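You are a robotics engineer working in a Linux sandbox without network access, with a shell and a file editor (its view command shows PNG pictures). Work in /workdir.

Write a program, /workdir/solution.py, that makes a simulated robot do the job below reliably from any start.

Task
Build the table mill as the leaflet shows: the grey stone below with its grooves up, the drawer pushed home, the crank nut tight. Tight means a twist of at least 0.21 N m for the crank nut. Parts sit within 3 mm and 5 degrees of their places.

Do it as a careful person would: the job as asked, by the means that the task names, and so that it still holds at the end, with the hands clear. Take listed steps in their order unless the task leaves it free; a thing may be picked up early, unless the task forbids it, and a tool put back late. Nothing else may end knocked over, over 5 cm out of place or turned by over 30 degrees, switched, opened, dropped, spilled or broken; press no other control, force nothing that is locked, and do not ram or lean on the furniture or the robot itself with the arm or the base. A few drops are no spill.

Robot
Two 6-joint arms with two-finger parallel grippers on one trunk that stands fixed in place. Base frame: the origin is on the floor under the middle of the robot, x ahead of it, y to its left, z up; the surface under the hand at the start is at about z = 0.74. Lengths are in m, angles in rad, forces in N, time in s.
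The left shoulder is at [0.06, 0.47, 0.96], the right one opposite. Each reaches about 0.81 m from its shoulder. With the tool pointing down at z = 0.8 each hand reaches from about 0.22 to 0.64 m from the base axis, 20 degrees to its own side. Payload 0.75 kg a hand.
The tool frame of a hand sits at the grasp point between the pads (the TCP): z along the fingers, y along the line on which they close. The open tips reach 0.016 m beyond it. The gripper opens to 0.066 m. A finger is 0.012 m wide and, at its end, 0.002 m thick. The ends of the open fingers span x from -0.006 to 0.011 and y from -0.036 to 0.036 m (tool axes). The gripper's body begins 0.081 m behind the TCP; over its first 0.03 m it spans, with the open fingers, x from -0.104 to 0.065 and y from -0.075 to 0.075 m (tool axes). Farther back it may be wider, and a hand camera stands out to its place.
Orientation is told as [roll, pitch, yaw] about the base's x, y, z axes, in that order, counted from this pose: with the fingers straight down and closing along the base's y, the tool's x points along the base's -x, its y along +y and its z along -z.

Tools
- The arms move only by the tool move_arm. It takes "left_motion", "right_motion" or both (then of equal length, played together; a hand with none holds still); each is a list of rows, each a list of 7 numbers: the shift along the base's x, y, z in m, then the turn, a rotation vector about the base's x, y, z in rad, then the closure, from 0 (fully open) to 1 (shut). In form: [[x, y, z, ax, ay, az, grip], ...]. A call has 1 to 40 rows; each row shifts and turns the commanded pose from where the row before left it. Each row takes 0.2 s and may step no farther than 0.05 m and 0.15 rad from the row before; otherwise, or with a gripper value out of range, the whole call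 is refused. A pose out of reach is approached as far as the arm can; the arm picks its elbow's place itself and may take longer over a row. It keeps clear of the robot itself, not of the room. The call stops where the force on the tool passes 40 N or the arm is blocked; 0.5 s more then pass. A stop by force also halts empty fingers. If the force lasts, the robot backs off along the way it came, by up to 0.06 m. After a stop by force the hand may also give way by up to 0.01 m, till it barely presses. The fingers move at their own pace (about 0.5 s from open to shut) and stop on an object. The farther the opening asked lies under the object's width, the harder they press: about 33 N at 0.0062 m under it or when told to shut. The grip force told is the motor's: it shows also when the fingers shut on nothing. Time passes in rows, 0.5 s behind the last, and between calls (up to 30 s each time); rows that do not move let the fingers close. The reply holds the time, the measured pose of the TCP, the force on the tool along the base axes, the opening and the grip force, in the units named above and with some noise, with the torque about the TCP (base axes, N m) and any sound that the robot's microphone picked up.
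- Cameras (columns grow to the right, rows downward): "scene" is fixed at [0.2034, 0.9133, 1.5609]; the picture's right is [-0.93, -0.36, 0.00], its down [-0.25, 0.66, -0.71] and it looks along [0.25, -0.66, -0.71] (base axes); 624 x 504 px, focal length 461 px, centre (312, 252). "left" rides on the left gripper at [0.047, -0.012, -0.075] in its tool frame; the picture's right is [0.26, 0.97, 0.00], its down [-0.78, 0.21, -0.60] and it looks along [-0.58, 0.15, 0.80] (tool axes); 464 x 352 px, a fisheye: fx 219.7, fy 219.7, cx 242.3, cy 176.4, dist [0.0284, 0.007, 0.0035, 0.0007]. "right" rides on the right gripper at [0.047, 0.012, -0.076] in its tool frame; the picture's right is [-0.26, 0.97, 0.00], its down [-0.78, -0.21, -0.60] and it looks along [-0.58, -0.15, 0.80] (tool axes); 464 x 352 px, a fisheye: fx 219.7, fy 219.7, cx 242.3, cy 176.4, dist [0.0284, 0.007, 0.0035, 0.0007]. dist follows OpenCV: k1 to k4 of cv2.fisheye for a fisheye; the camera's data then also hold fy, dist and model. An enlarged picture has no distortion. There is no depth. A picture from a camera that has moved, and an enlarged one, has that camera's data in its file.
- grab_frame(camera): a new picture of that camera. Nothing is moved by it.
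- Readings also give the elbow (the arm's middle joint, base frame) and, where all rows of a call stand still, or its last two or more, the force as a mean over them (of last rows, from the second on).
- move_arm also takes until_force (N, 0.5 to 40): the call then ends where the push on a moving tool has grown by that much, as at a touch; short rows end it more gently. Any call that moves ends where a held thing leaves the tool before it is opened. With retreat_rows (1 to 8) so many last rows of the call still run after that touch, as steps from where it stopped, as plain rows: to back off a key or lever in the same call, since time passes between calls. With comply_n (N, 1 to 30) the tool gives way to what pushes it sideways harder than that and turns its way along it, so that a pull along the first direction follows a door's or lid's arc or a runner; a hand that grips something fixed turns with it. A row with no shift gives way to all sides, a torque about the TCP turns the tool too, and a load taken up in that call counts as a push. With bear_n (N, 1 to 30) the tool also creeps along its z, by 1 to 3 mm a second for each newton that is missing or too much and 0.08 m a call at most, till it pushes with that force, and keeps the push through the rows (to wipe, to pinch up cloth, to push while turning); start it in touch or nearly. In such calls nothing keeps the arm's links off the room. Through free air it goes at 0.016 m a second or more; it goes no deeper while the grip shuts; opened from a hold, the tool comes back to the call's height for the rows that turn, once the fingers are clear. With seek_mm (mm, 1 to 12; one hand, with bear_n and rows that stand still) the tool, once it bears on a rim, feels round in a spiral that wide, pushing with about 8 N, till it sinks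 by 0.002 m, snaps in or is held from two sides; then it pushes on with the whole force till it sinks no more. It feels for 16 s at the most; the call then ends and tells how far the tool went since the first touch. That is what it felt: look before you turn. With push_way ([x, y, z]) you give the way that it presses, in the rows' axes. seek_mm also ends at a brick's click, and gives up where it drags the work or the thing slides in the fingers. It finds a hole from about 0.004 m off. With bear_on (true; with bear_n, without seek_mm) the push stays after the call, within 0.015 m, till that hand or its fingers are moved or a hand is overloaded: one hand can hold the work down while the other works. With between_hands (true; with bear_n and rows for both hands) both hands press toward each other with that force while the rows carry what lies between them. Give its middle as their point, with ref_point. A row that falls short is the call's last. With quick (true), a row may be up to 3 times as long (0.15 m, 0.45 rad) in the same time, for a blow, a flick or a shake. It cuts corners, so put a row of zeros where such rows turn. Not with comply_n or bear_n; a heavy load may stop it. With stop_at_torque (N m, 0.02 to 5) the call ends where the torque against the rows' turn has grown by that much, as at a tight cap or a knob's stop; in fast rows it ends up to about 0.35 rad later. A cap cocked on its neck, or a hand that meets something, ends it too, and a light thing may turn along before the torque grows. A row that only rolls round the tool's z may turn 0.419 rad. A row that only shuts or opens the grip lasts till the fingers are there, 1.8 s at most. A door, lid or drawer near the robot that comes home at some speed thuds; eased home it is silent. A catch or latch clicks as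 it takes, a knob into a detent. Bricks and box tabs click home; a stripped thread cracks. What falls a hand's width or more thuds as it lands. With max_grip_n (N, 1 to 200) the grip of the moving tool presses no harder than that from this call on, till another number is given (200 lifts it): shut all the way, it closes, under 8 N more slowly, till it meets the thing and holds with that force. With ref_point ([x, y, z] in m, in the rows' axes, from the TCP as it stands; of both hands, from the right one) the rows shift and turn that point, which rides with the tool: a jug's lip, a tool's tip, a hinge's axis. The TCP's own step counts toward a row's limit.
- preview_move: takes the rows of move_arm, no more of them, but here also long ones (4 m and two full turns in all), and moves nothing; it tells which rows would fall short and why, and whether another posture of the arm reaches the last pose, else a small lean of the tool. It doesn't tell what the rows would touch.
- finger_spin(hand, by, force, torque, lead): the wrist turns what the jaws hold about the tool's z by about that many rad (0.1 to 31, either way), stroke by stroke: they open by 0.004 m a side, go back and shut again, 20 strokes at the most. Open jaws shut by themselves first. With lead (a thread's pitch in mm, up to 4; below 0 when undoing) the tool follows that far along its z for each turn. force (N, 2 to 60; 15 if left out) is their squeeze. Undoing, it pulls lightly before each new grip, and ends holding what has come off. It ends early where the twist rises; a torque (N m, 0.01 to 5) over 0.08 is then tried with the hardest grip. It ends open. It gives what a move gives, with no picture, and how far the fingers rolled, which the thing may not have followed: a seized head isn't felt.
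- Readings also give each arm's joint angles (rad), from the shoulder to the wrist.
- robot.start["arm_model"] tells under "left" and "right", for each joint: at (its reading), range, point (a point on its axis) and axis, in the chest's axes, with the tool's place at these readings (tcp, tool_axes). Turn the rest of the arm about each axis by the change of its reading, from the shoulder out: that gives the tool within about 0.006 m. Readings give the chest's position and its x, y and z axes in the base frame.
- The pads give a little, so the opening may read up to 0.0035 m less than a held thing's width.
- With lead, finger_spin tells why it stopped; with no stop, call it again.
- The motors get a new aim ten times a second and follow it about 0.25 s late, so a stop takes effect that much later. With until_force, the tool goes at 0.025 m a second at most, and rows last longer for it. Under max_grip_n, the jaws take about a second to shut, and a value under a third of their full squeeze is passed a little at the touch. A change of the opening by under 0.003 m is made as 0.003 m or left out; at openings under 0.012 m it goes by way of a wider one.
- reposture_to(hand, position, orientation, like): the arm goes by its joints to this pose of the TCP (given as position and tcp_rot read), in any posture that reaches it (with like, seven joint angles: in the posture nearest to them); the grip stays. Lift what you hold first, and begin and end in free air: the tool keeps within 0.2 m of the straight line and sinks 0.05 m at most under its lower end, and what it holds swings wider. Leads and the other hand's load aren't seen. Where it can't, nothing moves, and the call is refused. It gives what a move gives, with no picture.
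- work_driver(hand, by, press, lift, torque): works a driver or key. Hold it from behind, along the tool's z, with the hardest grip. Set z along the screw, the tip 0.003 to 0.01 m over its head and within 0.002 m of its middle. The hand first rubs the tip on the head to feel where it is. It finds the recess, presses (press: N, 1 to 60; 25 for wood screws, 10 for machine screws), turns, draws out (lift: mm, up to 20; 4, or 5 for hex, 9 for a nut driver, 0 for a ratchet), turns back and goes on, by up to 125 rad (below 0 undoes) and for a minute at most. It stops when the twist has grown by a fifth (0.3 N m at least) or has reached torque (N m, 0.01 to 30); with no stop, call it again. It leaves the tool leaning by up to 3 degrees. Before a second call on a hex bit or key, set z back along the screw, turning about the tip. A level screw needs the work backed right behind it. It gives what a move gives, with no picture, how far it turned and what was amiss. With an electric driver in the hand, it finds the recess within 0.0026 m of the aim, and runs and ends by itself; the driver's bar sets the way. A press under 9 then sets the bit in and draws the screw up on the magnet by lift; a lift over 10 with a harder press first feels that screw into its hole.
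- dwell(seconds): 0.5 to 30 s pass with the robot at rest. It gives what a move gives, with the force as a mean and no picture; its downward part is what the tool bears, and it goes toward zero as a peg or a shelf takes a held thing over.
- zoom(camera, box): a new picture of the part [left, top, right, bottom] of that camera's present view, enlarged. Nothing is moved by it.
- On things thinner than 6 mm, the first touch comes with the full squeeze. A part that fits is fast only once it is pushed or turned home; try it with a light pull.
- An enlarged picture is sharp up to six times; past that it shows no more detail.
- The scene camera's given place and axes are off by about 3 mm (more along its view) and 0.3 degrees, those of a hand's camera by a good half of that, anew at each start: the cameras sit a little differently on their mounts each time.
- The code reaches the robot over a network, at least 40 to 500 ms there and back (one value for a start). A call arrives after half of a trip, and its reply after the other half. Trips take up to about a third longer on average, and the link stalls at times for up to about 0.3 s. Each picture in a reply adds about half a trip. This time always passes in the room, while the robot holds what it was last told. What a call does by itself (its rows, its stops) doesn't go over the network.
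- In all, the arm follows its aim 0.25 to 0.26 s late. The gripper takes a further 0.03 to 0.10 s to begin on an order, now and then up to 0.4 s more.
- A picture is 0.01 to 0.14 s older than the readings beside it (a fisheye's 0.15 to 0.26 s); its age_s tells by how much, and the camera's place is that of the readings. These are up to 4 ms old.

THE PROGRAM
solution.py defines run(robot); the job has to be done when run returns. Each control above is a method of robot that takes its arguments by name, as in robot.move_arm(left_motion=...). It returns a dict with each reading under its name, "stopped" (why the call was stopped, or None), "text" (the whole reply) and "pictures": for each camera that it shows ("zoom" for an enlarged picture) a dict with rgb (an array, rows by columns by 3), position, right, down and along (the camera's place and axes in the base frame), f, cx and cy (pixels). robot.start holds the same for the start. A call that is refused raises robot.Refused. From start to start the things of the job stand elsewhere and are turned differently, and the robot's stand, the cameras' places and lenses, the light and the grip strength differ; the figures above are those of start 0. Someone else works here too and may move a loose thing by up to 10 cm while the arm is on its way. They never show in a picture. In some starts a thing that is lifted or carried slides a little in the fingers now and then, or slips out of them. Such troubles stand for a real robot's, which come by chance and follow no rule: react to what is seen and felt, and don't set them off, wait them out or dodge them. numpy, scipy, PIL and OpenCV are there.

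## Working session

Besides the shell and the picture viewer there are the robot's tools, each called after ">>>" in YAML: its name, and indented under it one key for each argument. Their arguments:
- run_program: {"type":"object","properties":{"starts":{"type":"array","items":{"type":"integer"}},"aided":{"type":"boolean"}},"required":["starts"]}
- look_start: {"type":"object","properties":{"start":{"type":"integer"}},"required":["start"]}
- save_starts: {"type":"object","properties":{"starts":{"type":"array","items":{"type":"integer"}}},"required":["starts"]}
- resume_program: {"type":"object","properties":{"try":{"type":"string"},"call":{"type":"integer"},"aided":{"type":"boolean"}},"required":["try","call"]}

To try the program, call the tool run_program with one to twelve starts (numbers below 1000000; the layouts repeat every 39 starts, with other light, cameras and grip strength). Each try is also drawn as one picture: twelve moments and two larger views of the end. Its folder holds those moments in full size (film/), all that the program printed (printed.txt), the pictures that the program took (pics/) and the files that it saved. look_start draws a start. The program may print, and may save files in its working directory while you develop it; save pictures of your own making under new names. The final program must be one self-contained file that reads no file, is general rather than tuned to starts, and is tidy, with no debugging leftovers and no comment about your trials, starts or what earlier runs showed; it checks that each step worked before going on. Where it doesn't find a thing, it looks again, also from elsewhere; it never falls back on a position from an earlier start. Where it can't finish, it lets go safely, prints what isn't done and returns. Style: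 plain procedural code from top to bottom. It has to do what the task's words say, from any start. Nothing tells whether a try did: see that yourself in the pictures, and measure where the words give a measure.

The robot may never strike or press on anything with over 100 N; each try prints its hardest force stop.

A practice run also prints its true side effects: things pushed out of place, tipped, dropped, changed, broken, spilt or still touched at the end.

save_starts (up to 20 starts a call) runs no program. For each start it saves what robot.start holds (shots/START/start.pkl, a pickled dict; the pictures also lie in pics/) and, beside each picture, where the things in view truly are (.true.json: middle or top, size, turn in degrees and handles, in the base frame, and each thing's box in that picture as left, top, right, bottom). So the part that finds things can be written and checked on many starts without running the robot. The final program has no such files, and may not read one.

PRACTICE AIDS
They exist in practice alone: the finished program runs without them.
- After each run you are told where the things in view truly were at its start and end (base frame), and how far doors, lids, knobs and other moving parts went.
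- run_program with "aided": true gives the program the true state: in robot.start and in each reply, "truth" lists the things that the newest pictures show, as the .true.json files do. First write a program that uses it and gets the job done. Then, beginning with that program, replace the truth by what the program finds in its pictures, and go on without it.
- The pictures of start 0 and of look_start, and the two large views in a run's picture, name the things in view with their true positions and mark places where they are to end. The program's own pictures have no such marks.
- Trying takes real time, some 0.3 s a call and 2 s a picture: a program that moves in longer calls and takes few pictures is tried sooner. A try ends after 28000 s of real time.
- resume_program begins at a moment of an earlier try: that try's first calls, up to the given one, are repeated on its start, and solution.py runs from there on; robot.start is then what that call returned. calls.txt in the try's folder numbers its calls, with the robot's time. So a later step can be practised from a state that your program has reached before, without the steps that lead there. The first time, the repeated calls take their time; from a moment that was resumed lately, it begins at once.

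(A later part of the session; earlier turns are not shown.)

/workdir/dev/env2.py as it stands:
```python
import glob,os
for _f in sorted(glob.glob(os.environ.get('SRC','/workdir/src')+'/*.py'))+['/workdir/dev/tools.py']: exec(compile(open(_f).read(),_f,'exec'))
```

```bash
cd /workdir; sed -n 995,1306p runs/047_start67/log.txt | grep -v "calibrate\|set_opening" | cut -c1-150 | head -220
```

```text
[1103 1472 266]   measure nut True score 0.72 r:0.65/113 s:0.76/168 moved [-0.1 0.1 0.2 1.8 -0.2 -18.4]
[1105 1475 266]   settle (2) right [0.9 0.6 3.9 7.8 -7.4 0.8]
[1107 1478 266]   slide (2) right left -2.5 [2.7 1.4 3.5 -0.9 2.3 3.6] [-4.9 -7.2 2.6]
[1108 1478 266]   measure nut True score 0.67 r:0.67/130 moved [0.1 0.3 0.1 -0.8 0.1 -9.3]
[1109 1479 266]   settle (1) right [-0.1 -0.7 -0.3 1.2 6.8 -4.8]
[1112 1483 266]   slide (3) right left -0.6 [0.7 0.5 0.8 0.5 1.5 -0.2] [-4.4 -4.4 4.2]
[1112 1483 266]   settle (0) right [0.7 0.5 0.8 0.5 1.5 -0.2]
[1117 1490 266]   slide (4) right left 0.6 [0.8 -0.7 0.6 10 -12.2 -5.8] [2.8 2.5 -4.9]
[1119 1490 268]   measure nut True score 0.63 r:0.61/131 s:0.64/157 moved [0.1 0.7 0.8 -2 -6.7 -7.7]
[1119 1490 268]  > set_down right 0.0105 0.0105 0
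[1120 1496 269]   travel (1) right [0.6 -3.2 -6.3 -3.2 5.6 0.9]
[1123 1501 272]   measure nut True score 0.59 r:0.51/135 l:0.69/100 moved [-0.6 -0.5 0.2 -2.8 20.2 -13.5]
[1123 1501 272]   OFF nut [-1.3 1 45.8 -1.8 14.7] yaw -1.0 right
[1124 1504 272]   settle (1) right [0.2 -2.2 -2.6 -3.1 -1.6 5.2]
[1126 1507 272]   slide (2) right left -1.2 [0.1 1.1 1 -0.4 -3.3 2.8] [-2.4 -2.2 1.4]
[1128 1507 274]   measure nut True score 0.58 r:0.47/134 l:0.73/104 moved [0 0 0 0.1 4.4 4.4]
[1128 1507 274]   OFF nut [-0.3 -2.1 21.4 -0.3 5.7] yaw -0.1 right
[1129 1510 274]   settle (1) right [-0.9 1 2.1 6.8 -10.2 3.3]
[1131 1512 274]   slide (2) right left 0.5 [-1 -0.3 -0.3 4 -9.9 6.3] [-0.4 -1.7 0.3]
[1132 1513 274]   settle (1) right [0.6 0.4 -0.3 8.8 -15.4 4.5]
[1135 1516 274]   slide (3) right left -0.5 [0.5 -0.5 0.5 -4 -4.7 10.1] [3.9 2.7 5.1]
[1138 1516 276]   measure nut True score 0.58 r:0.54/133 l:0.76/85 s:0.33/38 moved [0.2 0 0.1 -14.4 15.4 13]
[1138 1516 276]   OFF nut [-0.3 -0.1 0.4 -10.7 18.2] yaw 0.0 right
[1139 1520 276]   relax (1) right [1 1.7 4.4]
[1143 1526 276]   slide (3) right left -2.4 [-0.6 -1.4 -3 17.4 -14.9 0.2] [9.9 8.6 -3]
[1145 1529 276]   slide (2) right left -0.8 [0.4 0.4 -0.6 13.7 -17 1.9] [10.4 10.9 -1.8]
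[1148 1529 279]   measure nut True score 0.65 r:0.66/106 l:0.73/143 s:0.45/65 moved [-0.3 -0.8 0.3 11.1 -8.1 6.4]
[1148 1529 279]   OFF nut [-0.2 -0.1 0.3 0.3 10.6] yaw 0.6 free
[1149 1529 279]  check_base 0.67/700 [-0.1 0 -0.9]
[1150 1529 279] > tighten
[1150 1529 280]  plan_strokes (0) right tilt 29 az 68 camz -0.48
[1151 1536 280]  travel (1) right [0.3 -0.6 -3.2 -0.2 -0.4 -4.4]
[1152 1536 280]  check_base 0.66/700 [0 0 0]
[1153 1536 280]  measure nut True score 0.70 r:0.70/102 moved [-0.1 -0.3 0.4 0 0 4.3]
[1153 1536 280]  OFF nut [-0.1 -0.4 0.6 0 0] yaw 0.9 free
[1154 1537 280]  settle (1) right [-1.6 0.3 0 4 1.5 -5]
[1155 1539 280]  settle (1) right [-0.3 1.5 0.3 3.2 1.4 -3.5]
[1156 1539 281]  check_base 0.67/700 [0 0 -0.2]
[1157 1539 281]  measure nut True score 0.59 r:0.59/129 moved [-0.2 -0.2 0.5 0 0 38.7]
[1157 1539 281]  OFF nut [-0.3 -0.5 1.1 0 0] yaw 3.1 free
[1160 1544 281]  slide (3) right left -1.0 [0.2 0.4 1.6 4.7 3.3 -2.3] [-12.9 -12.3 0.3]
[1160 1544 281]  settle (0) right [0.2 0.4 1.6 4.7 3.3 -2.3]
[1162 1548 281]  swing 8 az 26 TZ 0.13 w 25.7 g 7.0 [-2.8 -0.8 22] [-9 -11.9 0.1]
[1164 1552 281]  swing 8 az 68 TZ -0.08 w 38.0 g 0.1 [-3.8 0.1 32.3] [-12.3 -10.6 0]
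[1165 1552 281]  check_base 0.67/700 [0 0 0.2]
[1166 1552 282]  measure nut True score 0.57 r:0.57/133 moved [0 0 -0.2 0 0 341.7]
[1166 1552 282]  OFF nut [-0.3 -0.5 0.9 0 0] yaw 22.7 free
[1168 1558 282]  swing 8 az 24 TZ 0.18 w 25.7 g 5.6 [-3.2 -0.6 26.9] [-8.3 -11 0]
[1170 1562 282]  swing 8 az 68 TZ -0.12 w 38.0 g 0.0 [-3.2 -3.4 23.3] [-12.9 -10.8 0.2]
[1172 1566 282]  swing 8 az 23 TZ 0.07 w 25.7 g 5.7 [-5.1 -1.1 24.3] [-4.2 -5.8 0.9]
[1174 1570 282]  swing 8 az 67 TZ -0.13 w 38.0 g 0.1 [2.8 -1.8 27.7] [-13.3 -11 0.1]
[1176 1575 282]  swing 8 az 23 TZ 0.19 w 25.7 g 4.6 [-3.8 -0.6 27.3] [-11.5 -13.1 -2.2]
[1178 1580 282]  swing 8 az 67 TZ -0.24 w 38.0 g 0.0 [2 -6.7 28.7] [-13.3 -10.6 0.1]
[1180 1584 282]  swing 8 az 25 TZ 0.14 w 25.7 g 6.2 [-2.9 -0.4 27.1] [-10.5 -10.9 -0.2]
[1182 1588 282]  swing 8 az 67 TZ -0.2 w 38.0 g 0.1 [1.4 -7.1 24.9] [-10.5 -8.1 0.5]
[1183 1588 282]  check_base 0.67/700 [0.1 0 -0.3]
[1184 1588 283]  measure nut True score 0.53 r:0.53/138 moved [0.1 -0.1 -1.1 0 0 37.6]
[1184 1588 283]  OFF nut [-0.2 -0.6 -0.2 0 0] yaw 24.9 free
[1186 1594 283]  swing 8 az 24 TZ 0.15 w 25.7 g 5.2 [-2.3 0.2 24.6] [-10.3 -11.1 -0.2]
[1188 1598 283]  swing 8 az 67 TZ -0.19 w 38.0 g 0.1 [1 -4.7 28.3] [-13 -10.8 0]
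[1190 1602 283]  swing 8 az 24 TZ 0.14 w 25.7 g 6.2 [-5 -1 27.9] [-7.2 -8.1 0.4]
[1192 1606 283]  swing 8 az 69 TZ -0.14 w 38.0 g 0.1 [-2.5 -0.3 22.8] [-12.9 -11 0.2]
[1194 1611 283]  swing 8 az 23 TZ 0.2 w 25.7 g 4.9 [-4.7 -0.9 24.4] [-11.4 -13.4 -0.1]
[1196 1615 283]  swing 8 az 68 TZ -0.09 w 38.0 g 0.1 [-1.7 -1.8 25.7] [-11 -9.6 0.1]
[1198 1619 283]  swing 8 az 23 TZ 0.2 w 25.7 g 4.9 [-4.1 -0.8 26.8] [-10.8 -12.9 0.2]
[1200 1624 283]  swing 8 az 68 TZ -0.12 w 38.0 g 0.1 [-0.7 -1.6 27.6] [-12.7 -10.6 -0.2]
[1201 1624 283]  check_base 0.66/700 [0 0 0.4]
[1202 1624 284]  measure nut True score 0.56 r:0.56/137 moved [-0.1 0 -0.4 0 0 -48.6]
[1202 1624 284]  OFF nut [-0.4 -0.7 -0.6 0 0] yaw 22.1 free
[1204 1629 284]  swing 8 az 26 TZ 0.15 w 27.1 g 3.8 [-2.2 0 28.2] [-10.8 -11.6 0]
[1206 1634 284]  swing 8 az 68 TZ -0.17 w 38.0 g 0.1 [-1.1 -4.2 23.8] [-13.3 -11.3 0.2]
[1208 1638 284]  swing 8 az 24 TZ 0.2 w 26.1 g 4.3 [-3.2 -0.4 24.6] [-11.8 -12.9 -0.1]
[1210 1642 284]  swing 8 az 66 TZ -0.14 w 38.0 g 0.1 [1 -3.5 27.2] [-13.5 -11 -0.3]
[1212 1647 284]  swing 8 az 23 TZ 0.17 w 27.1 g 4.7 [-3.2 -0.2 27.6] [-11.3 -12.3 0]
[1214 1651 284]  swing 8 az 68 TZ -0.14 w 38.3 g 0.1 [-1.7 -4.9 24.7] [-13 -10.8 0.5]
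[1216 1656 284]  swing 8 az 24 TZ 0.21 w 25.7 g 5.9 [-2.9 0 24.3] [-9.7 -11.5 0.3]
[1218 1660 284]  swing 8 az 68 TZ -0.11 w 38.0 g 0.1 [-1.2 -2.3 28.7] [-11.2 -9.3 0.1]
[1219 1660 284]  check_base 0.66/700 [0 0 -0.2]
[1220 1660 285]  measure nut True score 0.55 r:0.55/137 moved [-0.1 -0.1 -0.6 0 0 35.7]
[1220 1660 285]  OFF nut [-0.5 -0.8 -1.2 0 0] yaw 24.1 free
[1222 1666 285]  swing 8 az 25 TZ 0.22 w 26.4 g 4.4 [-2.7 0.1 27.8] [-11.4 -12.7 0.1]
[1224 1670 285]  swing 8 az 68 TZ -0.12 w 38.0 g 0.1 [-2.6 -1.2 24.3] [-13.2 -10.9 0]
[1226 1674 285]  swing 8 az 24 TZ 0.21 w 25.7 g 5.6 [-4.2 -0.5 24.6] [-10.1 -11.7 0]
[1228 1678 285]  swing 8 az 69 TZ -0.12 w 38.0 g 0.1 [-1 -0.7 30.1] [-13.2 -11.3 -0.1]
[1230 1683 285]  swing 8 az 24 TZ 0.12 w 25.7 g 5.3 [-2.9 -0.4 29] [-7.5 -9.1 0]
[1232 1687 285]  swing 8 az 68 TZ -0.12 w 38.0 g 0.1 [-1.2 -2.4 23.1] [-11 -8.8 0.3]
[1234 1691 285]  swing 8 az 23 TZ 0.18 w 25.7 g 3.2 [-4.2 -0.5 25] [-11.2 -11.9 0.3]
[1236 1696 285]  swing 8 az 67 TZ -0.14 w 38.0 g 0.1 [1.3 -4.3 27.3] [-10.6 -8.3 0.3]
[1237 1696 285]  check_base 0.67/700 [0 -0.1 -0.3]
[1238 1696 286]  measure nut True score 0.51 r:0.51/137 moved [0.2 0.1 -1.4 0 0 26.8]
[1238 1696 286]  OFF nut [-0.3 -0.6 -2.6 0 0] yaw 25.7 free
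[1240 1701 286]  swing 8 az 25 TZ 0.17 w 25.7 g 5.0 [-2.9 -0.1 28.7] [-10.5 -10.4 0.1]
[1242 1705 286]  swing 8 az 68 TZ -0.2 w 38.0 g 0.1 [1 -7.5 23.6] [-13.1 -11 0.4]
[1244 1709 286]  swing 8 az 24 TZ 0.12 w 25.7 g 4.6 [-3.1 -0.3 23.2] [-10.7 -10.5 0.2]
[1246 1714 286]  swing 8 az 67 TZ -0.17 w 38.0 g 0.1 [1.5 -3.7 27.8] [-12.9 -11.1 0]
[1248 1718 286]  swing 8 az 24 TZ 0.13 w 25.7 g 6.6 [-3.7 -0.4 28.3] [-11.8 -11.8 0.3]
[1250 1722 286]  swing 8 az 68 TZ -0.11 w 38.0 g 0.1 [-1.9 -2.5 25] [-13 -10.8 0.3]
[1252 1726 286]  swing 8 az 23 TZ 0.18 w 28.7 g 6.2 [-2.6 -0.1 26.1] [-9.5 -10.4 0.1]
[1254 1731 286]  swing 8 az 68 TZ -0.08 w 38.0 g 0.2 [-2.4 -2.4 23.2] [-12.8 -11.1 0.2]
[1255 1731 286]  check_base 0.67/700 [0.1 0 0.1]
[1256 1731 287]  measure nut True score 0.56 r:0.56/140 moved [0.2 0.2 -1.1 0 0 210.5]
[1256 1731 287]  OFF nut [-0.2 -0.4 -3.7 0 0] yaw -22.3 free
[1258 1736 287]  swing 8 az 24 TZ 0.19 w 29.0 g 4.2 [-5.5 -1.3 24.7] [-12.3 -12.8 0]
[1260 1740 287]  swing 8 az 68 TZ -0.15 w 38.0 g 0.1 [-0.5 -2.4 30] [-13.4 -10.9 0.3]
[1262 1745 287]  swing 8 az 24 TZ 0.16 w 25.7 g 8.3 [-1.8 0.4 29.8] [-11.6 -12.2 0.2]
[1264 1749 287]  swing 8 az 68 TZ -0.07 w 37.6 g 0.1 [-2.4 -4 18.3] [-10.2 -7.9 0.9]
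[1266 1753 287]  swing 8 az 23 TZ 0.19 w 25.7 g 5.7 [-5 -1.3 21.1] [-11.5 -12 -2.8]
[1268 1758 287]  swing 8 az 67 TZ -0.13 w 38.0 g 0.1 [1.1 -1.7 35.2] [-11.5 -9.6 0.1]
[1270 1762 287]  swing 8 az 24 TZ 0.15 w 25.7 g 5.9 [-0.7 0.4 32] [-10.9 -10.4 0.7]
[1272 1766 287]  swing 8 az 68 TZ -0.12 w 37.6 g 0.1 [-2.7 -6.9 19.5] [-10 -8.1 0.5]
[1273 1766 287]  check_base 0.67/700 [0 0 0]
[1274 1766 288]  measure nut True score 0.54 r:0.54/139 moved [0.4 0.3 -0.6 0 0 -248.4]
[1274 1766 288]  OFF nut [0.2 -0.1 -4.3 0 0] yaw 23.5 free
[1276 1772 288]  swing 8 az 24 TZ 0.2 w 25.7 g 5.4 [-5.6 -1.7 19.6] [-10.3 -11.2 0]
[1278 1776 288]  swing 8 az 67 TZ -0.1 w 38.0 g 0.1 [0.5 -0.9 34] [-13 -11.1 -0.1]
[1280 1781 288]  swing 8 az 24 TZ 0.15 w 25.7 g 6.8 [-3.6 -0.8 29.6] [-8.8 -8.5 -0.1]
[1282 1785 288]  swing 8 az 69 TZ -0.13 w 38.0 g 0.1 [-2.7 -3.4 23.5] [-12.7 -10.9 0.7]
[1284 1790 288]  swing 8 az 24 TZ 0.22 w 28.4 g 5.2 [-5.2 -1.6 24.7] [-11 -10.7 -2.3]
[1286 1794 288]  swing 8 az 66 TZ -0.18 w 38.3 g 0.1 [0 -3.7 27.7] [-13.2 -11.3 0]
[1288 1799 288]  swing 8 az 23 TZ 0.09 w 28.1 g 4.3 [-4.8 -1 28.1] [-7.3 -5.5 0.8]
[1290 1804 288]  swing 8 az 67 TZ -0.22 w 38.0 g 0.0 [0.5 -6.7 25.1] [-13.4 -10.6 0.2]
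[1291 1804 288]  check_base 0.68/700 [0 -0.1 -0.3]
[1292 1804 289]  measure nut True score 0.56 r:0.56/142 moved [0.1 -0.3 -0.5 0 0 -136.2]
[1292 1804 289]  OFF nut [0.3 -0.4 -4.8 0 0] yaw 15.7 free
[1294 1809 289]  swing 8 az 23 TZ 0.13 w 25.7 g 5.6 [-3.5 -0.2 26.1] [-9.9 -8.1 -0.2]
[1296 1813 289]  swing 8 az 68 TZ -0.09 w 38.0 g 0.2 [-5.6 -1 25.1] [-12.7 -10.7 0.2]
[1298 1818 289]  swing 8 az 25 TZ 0.17 w 26.4 g 3.8 [-5.1 -1.4 25.5] [-10.8 -11.4 -0.3]
[1300 1822 289]  swing 8 az 68 TZ -0.08 w 37.6 g 0.0 [-2.3 0.5 27.9] [-13.2 -11 0.3]
[1302 1826 289]  swing 8 az 24 TZ 0.17 w 28.1 g 4.3 [-2.8 -0.1 27.4] [-10.7 -10.5 -0.3]
[1304 1831 289]  swing 8 az 69 TZ -0.12 w 38.0 g 0.1 [-2.7 -4.4 25.9] [-13.1 -10.5 0.5]
[1306 1836 289]  swing 8 az 23 TZ 0.17 w 29.4 g 6.4 [-4.3 -0.6 26] [-9.9 -9.1 0.3]
[1308 1841 289]  swing 8 az 67 TZ -0.23 w 38.3 g 0.0 [1.7 -5.1 25.3] [-13.2 -10.3 0.1]
[1309 1841 289]  check_base 0.67/700 [0 -0.1 0.4]
[1310 1841 290]  measure nut True score 0.53 r:0.53/144 moved [0.1 0 -0.5 0 0 511.7]
[1310 1841 290]  OFF nut [0.3 -0.5 -5.4 0 0] yaw -15.0 free
[1312 1846 290]  swing 8 az 24 TZ 0.18 w 25.7 g 5.9 [-4.6 -0.9 25.7] [-11.8 -9.6 -0.1]
[1314 1850 290]  swing 8 az 67 TZ -0.05 w 38.0 g 0.5 [1.5 -4.9 26.7] [-8 -5 1.3]
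[1316 1856 290]  swing 8 az 23 TZ 0.15 w 29.4 g 6.5 [-3.2 0.2 26.4] [-11.9 -9.3 -1.2]
[1318 1860 290]  swing 8 az 67 TZ -0.21 w 38.3 g 0.1 [1.5 -7 25.8] [-13.1 -9.8 0.2]
[1320 1864 290]  swing 8 az 25 TZ 0.16 w 25.7 g 6.7 [-3 -0.1 24.2] [-10.8 -9.3 0.1]
[1322 1869 290]  swing 8 az 68 TZ -0.16 w 38.0 g 0.1 [0.4 -4.4 29.3] [-13.4 -10.6 0.4]
[1324 1874 290]  swing 8 az 24 TZ 0.17 w 29.4 g 6.7 [-3.5 -0.2 28] [-10.6 -9.4 0.2]
[1326 1879 290]  swing 8 az 69 TZ -0.09 w 38.3 g 0.1 [-4.9 -0.8 26.5] [-13.3 -10.9 0.4]
[1327 1879 290]  check_base 0.66/700 [0.1 0 0.2]
[1328 1879 290]  measure nut True score 0.58 r:0.58/143 moved [0 0.2 -0.6 0 0 23.2]
[1328 1879 290]  OFF nut [0.3 -0.2 -5.9 0 0] yaw -13.7 free
[1330 1884 291]  swing 8 az 24 TZ 0.18 w 25.7 g 4.0 [-4.5 -0.9 24.5] [-11 -11.1 -0.3]
[1332 1889 291]  swing 8 az 67 TZ -0.1 w 38.0 g 0.3 [-5.3 -0.2 25.1] [-13 -11 0.4]
[1334 1894 291]  swing 8 az 23 TZ 0.19 w 27.1 g 4.4 [-5.9 -1.6 27.1] [-10.8 -10.8 -1.2]
[1336 1898 291]  swing 8 az 68 TZ -0.1 w 38.0 g 0.2 [-3.7 -1.3 24.6] [-12.9 -10.7 0.4]
[1338 1903 291]  swing 8 az 24 TZ 0.17 w 29.7 g 7.3 [-4.7 -0.8 24.9] [-10.9 -10.3 -3]
[1340 1907 291]  swing 8 az 68 TZ -0.21 w 37.6 g 0.1 [1.5 -4.8 28] [-13.5 -10.7 0.6]
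[1342 1911 291]  swing 8 az 24 TZ 0.15 w 25.7 g 5.0 [-3 0 25.4] [-11.6 -9.2 -0.3]
[1344 1916 291]  swing 8 az 67 TZ -0.18 w 38.0 g 0.4 [0.7 -7.4 26.6] [-13.1 -10.6 0.6]
[1345 1916 291]  check_base 0.65/700 [0 0 0.1]
[1346 1916 292]  measure nut True score 0.47 r:0.47/135 moved [0.2 -0.1 -0.7 0 0 -212.6]
[1346 1916 292]  OFF nut [0.5 -0.3 -6.6 0 0] yaw -25.9 free
[1348 1922 292]  swing 8 az 24 TZ 0.11 w 28.7 g 5.4 [-3.6 -0.1 26.8] [-9.4 -5.6 -0.3]
[1350 1926 292]  swing 8 az 67 TZ -0.19 w 38.6 g 0.1 [1.8 -4.9 25.6] [-13.3 -10.8 0.3]
[1352 1930 292]  swing 8 az 24 TZ 0.21 w 25.7 g 6.7 [-6.4 -1.6 25.8] [-11.1 -8.4 -1.1]
[1354 1934 292]  swing 8 az 67 TZ -0.22 w 38.0 g 0.1 [0.8 -6.2 26.1] [-12.3 -10 0.3]
[1356 1939 292]  swing 8 az 24 TZ 0.14 w 29.0 g 5.9 [-4.2 -0.5 26.6] [-13.9 -11.3 0]
[1358 1944 292]  swing 8 az 67 TZ -0.17 w 38.0 g 0.0 [0.7 -3 26.7] [-13.1 -11 0.2]
[1360 1948 292]  swing 8 az 24 TZ 0.23 w 29.7 g 6.6 [-3.5 -0.2 27.5] [-13.4 -11.4 -0.2]
[1362 1953 292]  swing 8 az 68 TZ -0.11 w 37.6 g 0.0 [-4.9 -2.1 23.2] [-12.9 -10.4 0.3]
[1363 1953 292]  check_base 0.68/700 [0.1 -0.1 0.5]
[1364 1953 293]  measure nut True score 0.49 r:0.49/149 moved [-0.1 0.2 -0.6 0 0 426]
[1364 1953 293]  OFF nut [0.4 -0.2 -7.2 0 0] yaw -1.5 free
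[1366 1959 293]  swing 8 az 24 TZ 0.42 w 29.0 g 5.8 [-8.8 -2.7 23.6] [-19.5 -18.7 1.4]
[1368 1964 293]  swing 8 az 67 TZ -0.09 w 38.3 g 0.1 [-0.1 2.8 30.9] [-13 -10.9 0]
[1369 1964 293]  check_base 0.67/700 [0 0.1 0.4]
[1370 1964 294]  measure nut True score 0.60 r:0.60/143 moved [-0.1 0.1 0.1 0 0 -68.3]
[1370 1964 294]  OFF nut [0.3 -0.1 -7.1 0 0] yaw -5.4 free
[1372 1967 294]  settle (2) right [-0.8 0.7 0.6 14.2 2.8 -7]
[1374 1970 294]  swing 2 az 64 TZ 0.03 w 27.1 g 32.4 [-1.6 -2.4 25.7] [12 10.9 -0.2]
[1375 1971 294]  swing 2 az 61 TZ -0.02 w 26.4 g 33.0 [-1.6 -2.1 25.6] [10.2 9.2 -0.1]
[1376 1972 294]  swing 2 az 56 TZ 0.0 w 25.4 g 33.4 [-1.3 -1.6 25.6] [13.6 12.4 -0.4]
[1377 1974 294]  swing 2 az 52 TZ 0.44 w 25.1 g 33.4 [-1.9 -1.7 25.6] [13 11.7 -1]
[1378 1975 294]  swing 2 az 48 TZ 0.49 w 25.1 g 33.3 [-2.3 -1.7 25.8] [13.4 12.2 -0.3]
[1379 1977 294]  swing 2 az 44 TZ 0.51 w 25.1 g 32.8 [-2.5 -1.5 25.8] [4.3 3.1 -2.1]
[1381 1978 294]  check_base 0.66/700 [0.1 0 1]
[1382 1981 294]  swing 8 az 70 TZ -0.09 w 38.6 g 0.9 [-7.5 -5.4 22.3] [-11.3 -11.9 1.1]
[1387 1987 294]  slide (3) right left -0.9 [2.4 -1.4 -1.2 16.7 -23.4 -12.4] [7.6 5 -3.3]
[1389 1990 294]  slide (2) right left 0.2 [1.6 -1.7 -0.5 10.2 -17.9 -17.4] [13.7 11.6 -0.2]
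[1390 1994 294] travel (1) left [-1.5 -2.1 -5.1 13.5 2.1 -5.6]
[1391 2000 294] travel (1) right [-2 0.8 0.1 -1.9 5.3 -3.7]
[1393 2002 294] travel (1) left [0.1 2.3 1.7 -2.7 1.3 1.4]
[1394 2003 294] travel (1) right [1 -1 2 8.2 -8.5 -3]
[1394 2003 294] PRINT The mill is built and its nut is tight.
```

```bash
cd /workdir; cat dev/mock.py; cat dev/pics.py; cat tmp/f1.py; ls runs/047_start67/pics | tail -20; tail -12 runs/047_start67/calls.txt | cut -c1-200
```

```text
exec(open('/workdir/dev/env2.py').read())
NAME={'flour drawer':'drawer','bed stone':'bed','mill spindle':'spindle','iron rynd':'rynd','runner stone':'runner','stone case':'case','brass damsel':'damsel','turned leg':'leg','hopper frame':'frame','mill hopper':'hopper','hopper lid':'lid','crank handle':'crank','crank nut':'nut'}
YAW0={'drawer':90,'frame':90}
class Fake: pass
def load_start(s):
    r=Fake(); r.start=pickle.load(open(f'/workdir/shots/{s}/start.pkl','rb')); PLACE.clear(); connect(r); return r
def true_places(s):
    ts=truth(s); sp=[t for t in ts if t['name']=='mill spindle'][0]['centre']; off=np.r_[sp[0]-.35,sp[1]-.52,0]
    B=pose(np.array([.525,.155,.752])+off)
    out=dict(base=B,mat=B,rack=B@pose([-.175,-.395,0]),block=B@pose([-.175,.365,0]))
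    keep=dict(PLACE); PLACE.update(out)
    for k in range(4): out[f'leg{k+1}']=out['rack']@pose([0,.075-.05*k,0])
    for t in ts:
        n=NAME[t['name']]
        if n=='leg': continue
        m=MESH[n]; R=rot_z((t['yaw']+YAW0.get(n,0))*DEG)
        if t['tilt']>45: R=R@min(rests(n),key=lambda R:abs(np.degrees(np.arccos(R[2,2]))-t['tilt']))
        c=np.r_[t['centre'][:2],.752]+R@(m['mass_centre']-m['centre'])*[1,1,0]
        out[n]=laid(m,R,c[None])[0] if t['tilt'] else pose(np.r_[t['centre'][:2],.752]-R@(m['centre']*[1,1,0]),R)
    PLACE.clear(); PLACE.update(keep)
    return out
def load_state(path):
    s = pickle.load(open(path, 'rb')); ARM.update(s['ARM']); PLACE.clear(); PLACE.update(s['PLACE']); RIG.update(s['RIG'])
def load_pic(path):
    d=json.load(open(path[:-4]+'.json')); d=d.get('camera',d) if isinstance(d.get('camera'),dict) else d
    d['rgb']=np.array(Image.open(path).convert('RGB')); p=picture(d); p['image']=d['rgb']; cam=path.split('_')[-1][:-4]
    if cam in ARM:
        take_reading(cam,p['T']@inv(ARM[cam]['told_mount'])); p['T']=lens_of(cam)['T']; p['robot']=robot_in_view(cam)
    return p
import sys,os,re
# usage: pics.py rundir call... -> picture files of these calls (or the next picture call)
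d=sys.argv[1]
calls=[l.split() for l in open(d+'/calls.txt') if l[0].isdigit()]
pc=[int(c[0]) for c in calls if c[-1] in('grab_frame','zoom')]
fs=sorted((f for f in os.listdir(d+'/pics') if f.endswith('.png') and int(f.split('_')[0])>0),key=lambda f:int(f.split('_')[0]))
off=len(fs)-len(pc)
for a in sys.argv[2:]:
    k=next(i for i,c in enumerate(pc) if c>=int(a)); print(d+'/pics/'+fs[k+off],end=' ')
exec(open('/workdir/dev/mock.py').read())
np.set_printoptions(precision=1)
for run in sorted(glob.glob('runs/04[06]_start*')+glob.glob('runs/037_start*')):
    if 'is built' not in open(run+'/printed.txt').read(): continue
    load_state(run+'/dbg/state_end.pkl' if os.path.exists(run+'/dbg/state_end.pkl') else max(glob.glob(run+'/dbg/state_*.pkl'),key=lambda f:int(f.split('_')[-1][:-4])))
    f=sorted(glob.glob(run+'/pics/*_zoom.png'),key=lambda f:int(f.split('/')[-1].split('_')[0]))[-1]
    p=load_pic(f); print(run,f.split('/')[-1],norm(p['T'][:3,3]-RIG['scene']['T'][:3,3]).round(3),RIG['scene']['T'][:3,3],end=' ')
    # zoom's axes relative to the told camera
    p['T']=RIG['scene']['T']; p['robot']=robot_in_view('scene')
    low=['base','case']
    fit=align([p],bodies_of(low),all_but(*low),PLACE['base'][:3,3],spread_of([2*MM,2*MM,0],[0,0,.01]),0)
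    B=fit['motion']@PLACE['base']; print('base',B[:2,3]*1e3,fit['count'],end=' ')
    for n in ('frame','hopper','lid','crank','drawer'):
        fit=align([p],bodies_of([n]),all_but(n),middle(n),spread_of([2*MM,2*MM,0],[0,0,.02]),0)
        o=(inv(B)@fit['motion']@PLACE[n])[:2,3]-np.array(STEPS[n][0][:2] if n!='drawer' else DRAWER_HOME[:2])*MM
        print(n,o*1e3,f"{fit['score']:.2f}/{fit['count']}",end=' ')
    print()
962_right.json
962_right.png
971_right.json
971_right.png
972_zoom.json
972_zoom.png
974_right.json
974_right.png
976_left.json
976_left.png
977_zoom.json
977_zoom.png
981_left.json
981_left.png
995_left.json
995_left.png
996_zoom.json
996_zoom.png
999_left.json
999_left.png
1383 1982.1 s move_arm
1384 1983.0 s move_arm
1385 1984.2 s move_arm
1386 1985.4 s move_arm
1387 1986.7 s move_arm
1388 1988.3 s move_arm
1389 1990.0 s move_arm
1390 1993.9 s move_arm
1391 1999.8 s move_arm
1392 1999.9 s zoom
1393 2001.7 s move_arm
1394 2003.0 s move_arm
```

```bash
cd /workdir; cat src/30_vision.py; cat src/70_act.py
```

```text
# ---------------------------------------------------------------- pictures and rays

def picture(data):
    """A picture with its camera's pose and its colour gradients."""
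    R = np.array([data['right'], data['down'], data['along']], float).T
    image = cv2.GaussianBlur(data['rgb'].astype(np.float32), (0, 0), 0.8)
    light = cv2.GaussianBlur(image.mean(2), (0, 0), 3)
    valid = np.ones(light.shape, np.uint8)
    dist = data['dist'] if data.get('model') == 'fisheye' else None
    if dist is not None:
        v, u = np.indices(light.shape)
        valid = (np.hypot(u - data['cx'], v - data['cy']) < 1.08 * data['f']).astype(np.uint8)
    valid = cv2.erode(valid, np.ones((7, 7)), borderType=cv2.BORDER_CONSTANT, borderValue=0)
    return dict(T=pose(data['position'], Rotation.from_matrix(R).as_matrix()), f=data['f'], dist=dist, maps={},
                c=np.array([data['cx'], data['cy']]) - 0.5, valid=valid, gain=1 / (light + 30), robot=[],
                gx=cv2.Sobel(image, -1, 1, 0) / 8, gy=cv2.Sobel(image, -1, 0, 1) / 8)


def project(pic, points):
    X = (points - pic['T'][:3, 3]) @ pic['T'][:3, :3]
    if pic['dist'] is None:
        return X[..., :2] / np.maximum(X[..., 2:], 1e-4) * pic['f'] + pic['c']
    r = np.maximum(np.hypot(X[..., 0], X[..., 1]), 1e-9)
    a = np.arctan2(r, X[..., 2])
    a = a * np.polyval(np.r_[pic['dist'][::-1], 1], a * a)
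    return X[..., :2] * (a / r * pic['f'])[..., None] + pic['c']


def nearest_pixels(pic, u):
    h, w = pic['valid'].shape
    return np.clip(u[..., 1] + 0.5, 0, h - 1).astype(int), np.clip(u[..., 0] + 0.5, 0, w - 1).astype(int)


def in_view(pic, points):
    return pic['valid'][nearest_pixels(pic, project(pic, points))] > 0


def hidden(eye, points, bodies, slack=0.5 * MM):
    """Which points lie behind one of the bodies, (mesh, pose) pairs, as seen from eye."""
    out = np.zeros(len(points), bool)
    rays = points - eye
    length = norm(rays)
    rays = rays / length[:, None]
    for m, T in bodies:
        to = apply(T, m['centre']) - eye
        along = np.clip(rays @ to, 0, length)
        near = np.nonzero(~out & (norm(rays * along[:, None] - to) < m['radius']))[0]
        if len(near):
            corners = (apply(T, m['V']) - eye)[m['F']]
            a, b, c = corners.transpose(1, 0, 2)
            walls = np.array([np.cross(b, c), np.cross(c, a), np.cross(a, b)])
            volume = (walls[0] * a).sum(1)
            front = volume < -1e-14
            walls = (walls[:, front] / volume[front, None]).astype(np.float32)
            ends = (rays[near] * (length[near, None] - slack)).astype(np.float32)
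            u, v, w = ends @ walls[0].T, ends @ walls[1].T, ends @ walls[2].T
            out[near] = ((u >= 0) & (v >= 0) & (w >= 0) & (u + v + w > 1)).any(1)
    return out


def outline(pic, bodies, others, gap=3.0, most=700):
    """Points on the edges of the bodies that the picture shows, with the edges' directions."""
    eye = pic['T'][:3, 3]
    starts, ends = [], []
    for m, T in bodies:
        front = ((apply(inv(T), eye) - m['V'][m['F'][:, 0]]) * m['N']).sum(1)[m['sides']] > 0
        E = m['E'][(m['drawn'] & front.any(1)) | (front[:, 0] != front[:, 1])]
        starts.append(apply(T, m['V'][E[:, 0]]))
        ends.append(apply(T, m['V'][E[:, 1]]))
    a, b = np.concatenate(starts), np.concatenate(ends)
    total = np.r_[0, np.cumsum(norm(unit(a - eye) - unit(b - eye)) * pic['f'] + 1e-9)]
    at = np.arange(0.5, total[-1], max(gap, total[-1] / (5 * most)))
    k = np.searchsorted(total, at) - 1
    points = a[k] + (b - a)[k] * ((at - total[k]) / (total[k + 1] - total[k]))[:, None]
    seen = np.nonzero(in_view(pic, points))[0]
    seen = seen[~hidden(eye, points[seen], pic['robot'] + others + bodies)]
    if len(seen) > most:
        seen = seen[np.linspace(0, len(seen) - 1, most).astype(int)]
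    return points[seen], unit(b - a)[k[seen]]


def linearise(pic, points, along, centre):
    """Pixels, edge normals, and the pixels' change under a small motion about centre."""
    u = project(pic, points)
    J = np.stack([(project(pic, points + e * 1e-5) - u) / 1e-5 for e in np.eye(3)], -1)
    t = unit((J @ along[:, :, None])[..., 0])
    return u, np.c_[-t[:, 1], t[:, 0]], np.concatenate([J, np.cross((points - centre)[:, None], J)], -1)


def edge_peaks(pic, u, n, reach):
    """Offsets and strengths of the picture's edges along the normals."""
    s = np.arange(-reach - 1, reach + 2)
    at = (u[:, None] + s[:, None] * n[:, None]).astype(np.float32)
    gx, gy = [cv2.remap(pic[k], at, None, cv2.INTER_CUBIC, borderMode=cv2.BORDER_REPLICATE) for k in ('gx', 'gy')]
    nx, ny = n[:, 0, None, None], n[:, 1, None, None]
    across, along = norm(gx * nx + gy * ny), norm(gy * nx - gx * ny)
    left, mid, right = across[:, :-2], across[:, 1:-1], across[:, 2:]
    peak = (mid > left) & (mid >= right)
    offset = s[1:-1] + np.where(peak, 0.5 * (left - right) / np.minimum(left - 2 * mid + right, -1e-6), 0)
    g = np.maximum(mid - 1.5 * along[:, 1:-1], 0) * (pic['gain'] * pic['valid'])[nearest_pixels(pic, at[:, 1:-1])]
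    return offset, peak * g * g / (g * g + 0.045 ** 2)


def edge_maps(pic, spread):
    """For eight edge directions, how near each pixel is to such an edge (in hundredths)."""
    if spread not in pic['maps']:
        maps = []
        size = 2 * int(2 * spread) + 1
        for a in np.arange(8) * np.pi / 8:
            c, s = np.cos(a), np.sin(a)
            across, along = norm(pic['gx'] * c + pic['gy'] * s), norm(pic['gy'] * c - pic['gx'] * s)
            g = np.maximum(across - 1.2 * along, 0) * pic['gain'] * pic['valid']
            g = (g * g / (g * g + 0.05 ** 2)).astype(np.float32)
            wide = cv2.dilate(g, cv2.getStructuringElement(cv2.MORPH_ELLIPSE, (size // 2 | 1, size // 2 | 1)))
            wide = cv2.GaussianBlur(wide, (0, 0), spread / 2)
            near = (wide - 0.6 * cv2.GaussianBlur(wide, (0, 0), 3 * spread + 3)) * pic['valid']
            maps.append(np.round(100 * near).astype(np.int8))
        pic['maps'][spread] = np.array(maps)
    return pic['maps'][spread]


def edge_votes(pic, u, n, spread):
    """The mean of the edge maps over pixels u (..., points, 2) for edges with normals n."""
    k = np.round(np.arctan2(n[:, 1], n[:, 0]) / (np.pi / 8)).astype(int) % 8
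    return edge_maps(pic, spread)[(k, *nearest_pixels(pic, u))].mean(-1) / 100


# ---------------------------------------------------------------- fitting models to pictures

def spread_of(shift, turn):
    """A prior as a matrix whose columns are standard deviations of the motion."""
    return np.diag(np.r_[np.broadcast_to(shift, 3), np.broadcast_to(turn, 3)].astype(float))


def rough_guesses(pic, bodies, others, centre, prior, count):
    """The likeliest motions of the bodies within the prior, by random search on the edge maps."""
    points, along = outline(pic, bodies, others, most=260)
    if len(points) < 12:
        return []
    u, n, J = linearise(pic, points, along, centre)
    J = (J @ prior).astype(np.float32)
    size, axes = np.linalg.eigh(np.einsum('nij,nik->jk', J, J) / len(u))
    size = np.sqrt(np.maximum(size, 1e-9))
    if size.max() < 1.5:
        return []
    rng = np.random.default_rng(0)
    z = rng.normal(size=(2500, prior.shape[1])) * 1.2
    for spread in (5, 3, 3, 2, 2):
        at = u + (z.astype(np.float32) @ J.reshape(-1, J.shape[2]).T).reshape(len(z), -1, 2)
        z = z[np.argsort(0.002 * (z * z).sum(1) - edge_votes(pic, at, n, spread))]
        best = []
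        far = np.ones(len(z), bool)
        while far.any() and len(best) < 16:
            best.append(z[far.argmax()])
            far &= norm((z - best[-1]) @ axes * size) > spread
        best = np.array(best)
        noise = rng.normal(size=(70, *best.shape)) * np.minimum(0.4 * spread / size, 0.7) @ axes.T
        z = np.r_[best, (best + noise).reshape(-1, best.shape[1])]
    return list(best[:count])


def refine(pics, bodies, others, centre, prior, z, widths, most=700):
    """Draws the bodies' edges onto the pictures' edges. z is the motion in units of the prior."""
    fit = dict(motion=np.eye(4), score=0.0, count=0, support=0.0, info=np.zeros((6, 6)), z=z)
    for width in widths:
        motion = twist(prior @ z, centre)
        moved = [(m, motion @ T) for m, T in bodies]
        rows, offsets, strengths = [], [], []
        for pic in pics:
            points, along = outline(pic, moved, others, most=most)
            if len(points):
                u, n, J = linearise(pic, points, along, apply(motion, centre))
                offset, strength = edge_peaks(pic, u, n, int(2.5 * width + 2))
                rows.append((n[:, None] @ J)[:, 0])
                offsets.append(offset)
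                strengths.append(strength)
        if sum(map(len, rows)) < 8:
            return fit
        J, offset, strength = np.concatenate(rows), np.concatenate(offsets), np.concatenate(strengths)
        A = J @ prior
        step = np.zeros(len(z))
        for sigma in np.geomspace(width, max(0.6 * width, 0.6), 6):
            w = strength * np.exp(-0.5 * ((offset - (A @ step)[:, None]) / sigma) ** 2)
            total = w.sum(1)
            target = (w * offset).sum(1) / (total + 1e-9)
            weight = total / (total + 0.25) / (4 * sigma * sigma)
            H = A.T @ (A * weight[:, None]) + np.eye(len(z))
            step = np.linalg.solve(H, A.T @ (weight * target) - z)
        z = z + step
        match = (strength * np.exp(-0.5 * (offset - (A @ step)[:, None]) ** 2)).max(1)
        fit = dict(motion=twist(prior @ z, centre), score=match.mean(), count=len(J), support=match.sum(),
                   info=J.T @ (J * weight[:, None]), z=z)
    return fit


def merit(fit):
    return fit['score'] * fit['count'] / (fit['count'] + 15) - 0.002 * fit['z'] @ fit['z']


def align(pics, bodies, others, centre, prior, enough=1.0):
    """The common motion of the bodies that makes them agree best with the pictures.
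    The search goes farther afield unless the nearest fit scores enough."""
    fits = [refine(pics, bodies, others, centre, prior, np.zeros(prior.shape[1]), widths, 300)
            for widths in ((4, 2, 1.2), (1.5, 1.2))]
    if max(fit['score'] for fit in fits) < enough:
        for pic in pics:
            fits += [refine(pics, bodies, others, centre, prior, z, (2.5, 1.2), 300)
                     for z in rough_guesses(pic, bodies, others, centre, prior, 4 - len(pics) // 2)]
    return refine(pics, bodies, others, centre, prior, max(fits, key=merit)['z'], (1.5, 1.0))


# ---------------------------------------------------------------- taking and setting down

TIPS = np.array([2.5, 0, 10]) * MM      # between the fingertips, in the tool's frame
SHUT = 1.2 * MM                         # fingers that read less hold nothing
HOVER = 1.0 * MM                        # how far over its seat a part is let go


def choose_home(hand):
    """A posture in which the arm hides little of the table from the scene camera."""
    side = 1 if hand == 'left' else -1
    options = np.array([(-1.4, 0.3)] + [(waist, out) for waist in (1.1, 1.5, 1.7, 1.9) for out in (0.3, 0.44)])
    homes = [pose(ARM[hand]['shoulder'], rot_z(side * waist)) @ pose([out, 0, 0.17], TOOL_DOWN)
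             for waist, out in options]
    spots = np.concatenate([grid([0.47, y], 0.21, 0.03) for y in (-0.2, 0.1, 0.4)])
    hides = [hidden(RIG['scene']['T'][:3, 3], spots, posed_bodies(hand, [T], FULL_OPENING)).mean() for T in homes]
    ARM[hand]['home'] = homes[np.argmin(20 * np.array(hides) + options @ [0.1, 6])]


def go_home(hand):
    travel(hand, ARM[hand]['home'])


def travel(hand, T):
    """Takes the tool to T through free air."""
    vias, other = plan_way(hand, joints_for(hand, T)), OTHER[hand]
    if vias is None and not ARM[other]['held'] and norm(miss(other, ARM[other]['home'])[:3]) > 0.05:
        pass_through(other, plan_way(other, joints_for(other, ARM[other]['home'])))
        vias = plan_way(hand, joints_for(hand, T))
    pass_through(hand, vias)


def pass_through(hand, vias):
    """Goes from posture to posture, slowly where the arm is nearly stretched."""
    if vias is None:
        raise Setback(f'there is no clear way for the {hand} arm')
    arm = ARM[hand]
    path = [arm['q']]
    arm['aim'] = arm['q'] + arm['slack'] + droop(hand, arm['q'])
    for a, b in zip(path + vias, vias):
        for share in np.linspace(0, 1, int(stretch(hand, a, b) / (0.022 if arm['held'] else 0.03)) + 3)[1:]:
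            q = a + (b - a) * share * share * (3 - 2 * share)
            path += list(np.linspace(path[-1], q, 2 + (q[2] < 0.9) + (q[2] < 0.7))[1:])
    follow(hand, path[1:], 1)
    arm['sag'] = arm['aim'] - arm['q'] - arm['slack']


def make_room(hand, busy):
    """Gets the idle hand out of the way of the busy bodies."""
    if gap(arm_bodies(hand), busy, 0.045) < 0.045:
        go_home(hand)


def sees(hand, points, busy, sight):
    """Whether the hand's camera has a good view of the points from where it is, and from across that sight."""
    T = lens_of(hand)['T']
    look = points.mean(0) - T[:3, 3]
    covered = hidden(T[:3, 3], points, fixed_bodies() + busy + hand_bodies(tool_pose(hand), FULL_OPENING, False))
    facing = unit(look) @ T[:3, 2] > 0.85 and abs(unit(look) @ sight) < 0.75
    return facing and norm(look) < 0.42 and covered.mean() < 0.3


def stand_by(hand, busy, points, sight):
    """Takes the idle hand, if it can, to where it sees the points and is clear of the busy bodies."""
    if not sees(hand, points, busy, sight):
        T = plan_lookout(hand, points, busy + arm_bodies(OTHER[hand]), sight)
        vias = None if T is None else plan_way(hand, joints_for(hand, T))
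        if vias:
            ARM[hand]['grip'] = 0.0
            pass_through(hand, vias)


def check_hold(hand, cameras=(), scale=1.0):
    """Sees how the part sits in the hand. It can shift between the fingers, and swivel about their closing line."""
    name, T = ARM[hand]['held'], tool_pose(hand)
    if ARM[hand]['width'] < SHUT:
        raise Setback(f'the {kind(name)} has slipped out of the {hand} hand')
    tips = apply(T, TIPS)
    prior = np.kron(np.eye(2), T[:3, :3]) @ spread_of([2 * MM, 1 * MM, 2 * MM], [0.025, 0.05, 0.03])
    swivels = [twist(np.r_[0, 0, 0, angle * T[:3, 1]], tips) for angle in (-1.2, -0.8, -0.4, 0.4, 0.8, 1.2)]
    if not measure(name, views(name, hand, cameras), scale * prior, tips, motions=swivels):
        raise Setback(f'the {kind(name)} is not to be made out in the {hand} hand')


def has_moved(T, before):
    way = difference(T, before)
    return norm(way[:3]) > 0.01 or norm(way[3:]) > 0.2


def reach_round(name, taking, prior):
    """Brings the open hand from nearby round the part, guided by its camera."""
    hand, away, planned = taking['hand'], taking['away'], PLACE[name]
    for cameras, share in ((['scene'], 0.4), ([], 0)):
        confirm(name, hand, cameras, prior * (1 if cameras else 0.5))
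        if has_moved(PLACE[name], planned):
            raise Setback(f'the {kind(name)} has moved')
        T = PLACE[name] @ taking['G']
        if share:
            settle(hand, shifted(T, 0.9 * away), 3 * MM, TIPS, 3, 0.016)
            left = slide(hand, shifted(T, share * away), 0.015, point=TIPS)
        else:
            settle(hand, shifted(T, 0.35 * away), 1.8 * MM, TIPS, 3, 0.035)
            left = slide(hand, T, 0.007, point=TIPS, askew=0.05)
        if left > 3.5 * MM:
            raise Setback(f'the {hand} hand met something on its way to the {kind(name)}')
    settle(hand, T, 1.2 * MM, TIPS, 3, 0.05)


def back_away(hand, opening, away):
    """Opens the fingers and draws them clear."""
    T = tool_pose(hand)
    set_opening(hand, opening)
    slide(hand, shifted(T, 0.3 * away), 0.007, point=TIPS, askew=0.06)
    slide(hand, shifted(T, away), 0.018, point=TIPS, askew=0.06)


def close_on(name, taking, prior):
    """Takes hold of the part, from the mat or from the other hand."""
    hand, arm, giver = taking['hand'], ARM[taking['hand']], holder(name)
    arm['grip'] = float(max(0, 1 - taking['opening'] / FULL_OPENING))
    near = shifted(PLACE[name] @ taking['G'], taking['away'])
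    travel(hand, near)
    try:
        reach_round(name, taking, prior)
        in_hand = inv(tool_pose(hand)) @ PLACE[name]
        set_opening(hand, 0)
        if abs(arm['width'] - taking['width'] + 1.5 * MM) > 4 * MM or arm['width'] < SHUT:
            raise Setback(f'the {hand} hand missed the {kind(name)}')
    except Setback:
        gone_in = norm(miss(hand, near)[:3]) / norm(taking['away'])
        back_away(hand, taking['opening'], taking['away'] * np.clip(gone_in, 0.2, 1))
        raise
    in_hand[1, 3] = inv(taking['G'])[1, 3]
    if giver:
        ARM[giver]['held'] = None
    arm.update(held=name, in_hand=in_hand)
    carry_along(hand)


def lift(hand, height):
    point = ARM[hand]['in_hand'][:3, 3] if ARM[hand]['held'] else TIPS
    return slide(hand, shifted(tool_pose(hand), height * UP), 0.012, 20, point, 0.06)


def take(name, taking, rise):
    hand, T = taking['hand'], PLACE[name] @ taking['G']
    make_room(OTHER[hand], posed_bodies(hand, [T, shifted(T, taking['away'])], taking['opening']))
    close_on(name, taking, lying_prior(name, PLACE[name]))
    lift(hand, rise)
    if name not in HEAVY:
        check_hold(hand, ['scene'])


def hand_over(giver, plan):
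    name, taker, planned = ARM[giver]['held'], OTHER[giver], ARM[giver]['in_hand']
    part = MESH[kind(name)], plan['tool'] @ planned
    make_room(taker, posed_bodies(giver, [plan['tool']], FULL_OPENING) + [part])
    travel(giver, plan['tool'])
    settle(giver, plan['tool'], 4 * MM, tries=2, askew=0.04)
    check_hold(giver, ['scene'])
    if not has_moved(ARM[giver]['in_hand'], planned):
        close_on(name, plan['taking'], spread_of(2.5 * MM, 0.025))
        relax(giver)
        back_away(giver, plan['opening'], plan['away'])
        check_hold(taker, [giver])


def set_down(hand, plan, clear, entry, aside=0):
    """Lowers the held part onto its seat. From clear upward it is free of everything; at entry its fit begins, so
    far aside of the seat. Leaves it in the hand if it has slid there so that the plan no longer holds."""
    arm, name, seat, planned = ARM[hand], ARM[hand]['held'], plan['seat'], ARM[hand]['in_hand']
    m, cameras, (span, askew) = MESH[kind(name)], [OTHER[hand], 'scene'], FITS[kind(name)]
    last, drop = (-1.5 * MM, 0.9 * MM) if kind(name) in SLIM else (HOVER, 3.2 * MM)

    def tool_at(height, shift=0):
        return within_reach(hand, shifted(seat, height * UP + shift) @ inv(arm['in_hand']), foot())

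    def foot():
        return arm['in_hand'][:3, 3]

    def height():
        """Of the fit's highest point over the seat."""
        return (PLACE[name] - seat)[2, 3] + span * MM * lean(inv(seat) @ PLACE[name])

    def enter(lead, bias):
        settle(hand, tool_at(entry + 9 * MM, lead), 2 * MM, foot(), 4, min(askew, 0.025))
        slide(hand, tool_at(entry + 3 * MM, lead), 0.004, point=foot(), askew=1.25 * askew)
        settle(hand, tool_at(entry + 2 * MM, lead), 1.0 * MM, foot(), 4, 1.25 * askew)
        slide(hand, tool_at(max(entry - 10 * MM, HOVER), bias), 0.005, 5, foot(), 0.08)
        check_hold(hand, cameras)
        return height() < max(entry - 5 * MM, 3.2 * MM)

    def at_rest(leeway, lowered):
        off = difference(PLACE[name], seat)
        shares = norm(off[:2]) / (1.1 * MM), height() / max(drop, lowered * 0.8 * MM), norm(off[3:]) / askew
        return max(shares) < 1 + leeway

    def come_to_rest(leeway):
        for tries in range(4):
            if at_rest(tries * leeway, tries):
                return True
            if (PLACE[name] - seat)[2, 3] > 3 * MM:
                slide(hand, tool_at(HOVER), 0.005, 5, foot(), 1.5 * askew)
            settle(hand, tool_at(last), 0.9 * MM, foot(), 1, 0.75 * askew)
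            reached = np.clip((PLACE[name] - seat)[2, 3], last, HOVER)
            settle(hand, tool_at(reached), 0.9 * MM, foot(), 2, 0.75 * askew)
            check_hold(hand, cameras, 0.5)
        return at_rest(4 * leeway, 3)

    busy = posed_bodies(hand, [tool_at(0), tool_at(clear + 0.03), shifted(tool_at(0), plan['away'])], plan['opening'])
    make_room(OTHER[hand], busy)
    travel(hand, tool_at(clear + 0.03))
    stand_by(OTHER[hand], busy, apply(shifted(seat, entry * UP), dots(m, 0.012)),
             unit(apply(seat, m['centre']) - apply(tool_at(0), arm['mount'][:3, 3])))
    check_hold(hand, cameras)
    if has_moved(arm['in_hand'], planned):
        return
    settle(hand, tool_at(clear + 0.022), 2.5 * MM, foot(), 4, 0.014)
    if slide(hand, tool_at(entry + 12 * MM), 0.01, 10, foot()) > 8 * MM:
        lift(hand, clear - entry + 0.02)
        raise Setback(f'something is in the way of the {kind(name)}')
    bias = np.zeros(3)
    for attempt in range(7):
        check_hold(hand, cameras, 0.5)
        if has_moved(arm['in_hand'], planned):
            lift(hand, clear - entry + 0.02)
            return
        lead = aside + bias + rot_z(2.4 * attempt)[:, 0] * (attempt > 2) * 1.3 * MM
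        if not enter(lead, bias):
            off = (PLACE[name] - seat)[:3, 3] - aside
            bias = np.clip(0.7 * bias - 0.5 * off * [1, 1, 0], -1.5 * MM, 1.5 * MM)
        elif come_to_rest((0.07 if kind(name) in SLIM else 0.25) * (1 + attempt)):
            break
        relax(hand)
        slide(hand, tool_at(entry + 14 * MM, aside), 0.008, 10, foot())
    else:
        raise Setback(f'the {kind(name)} does not go onto its seat')
    relax(hand, np.eye(6)[0])
    arm['held'] = None
    PLACE[name][2, 3] = seat[2, 3]
    back_away(hand, plan['opening'], plan['away'])
    confirm(name, hand, cameras, spread_of(2 * MM, 0.025))


def put_away(hand):
    """Lowers what the hand holds onto a free spot of the mat, however it lies in the fingers, and lets go."""
    arm, name = ARM[hand], ARM[hand]['held']
    plan = plan_laying(hand, name, hold_of(hand))[1]
    if plan is None:
        raise Setback(f'there is no place to put the {kind(name)} down')
    T = plan['seat'] @ inv(arm['in_hand'])
    travel(hand, shifted(T, 0.06 * UP))
    slide(hand, shifted(T, -0.02 * UP), 0.006, 3, TIPS)
    relax(hand)
    arm['held'] = None
    back_away(hand, plan['opening'], plan['away'])
```

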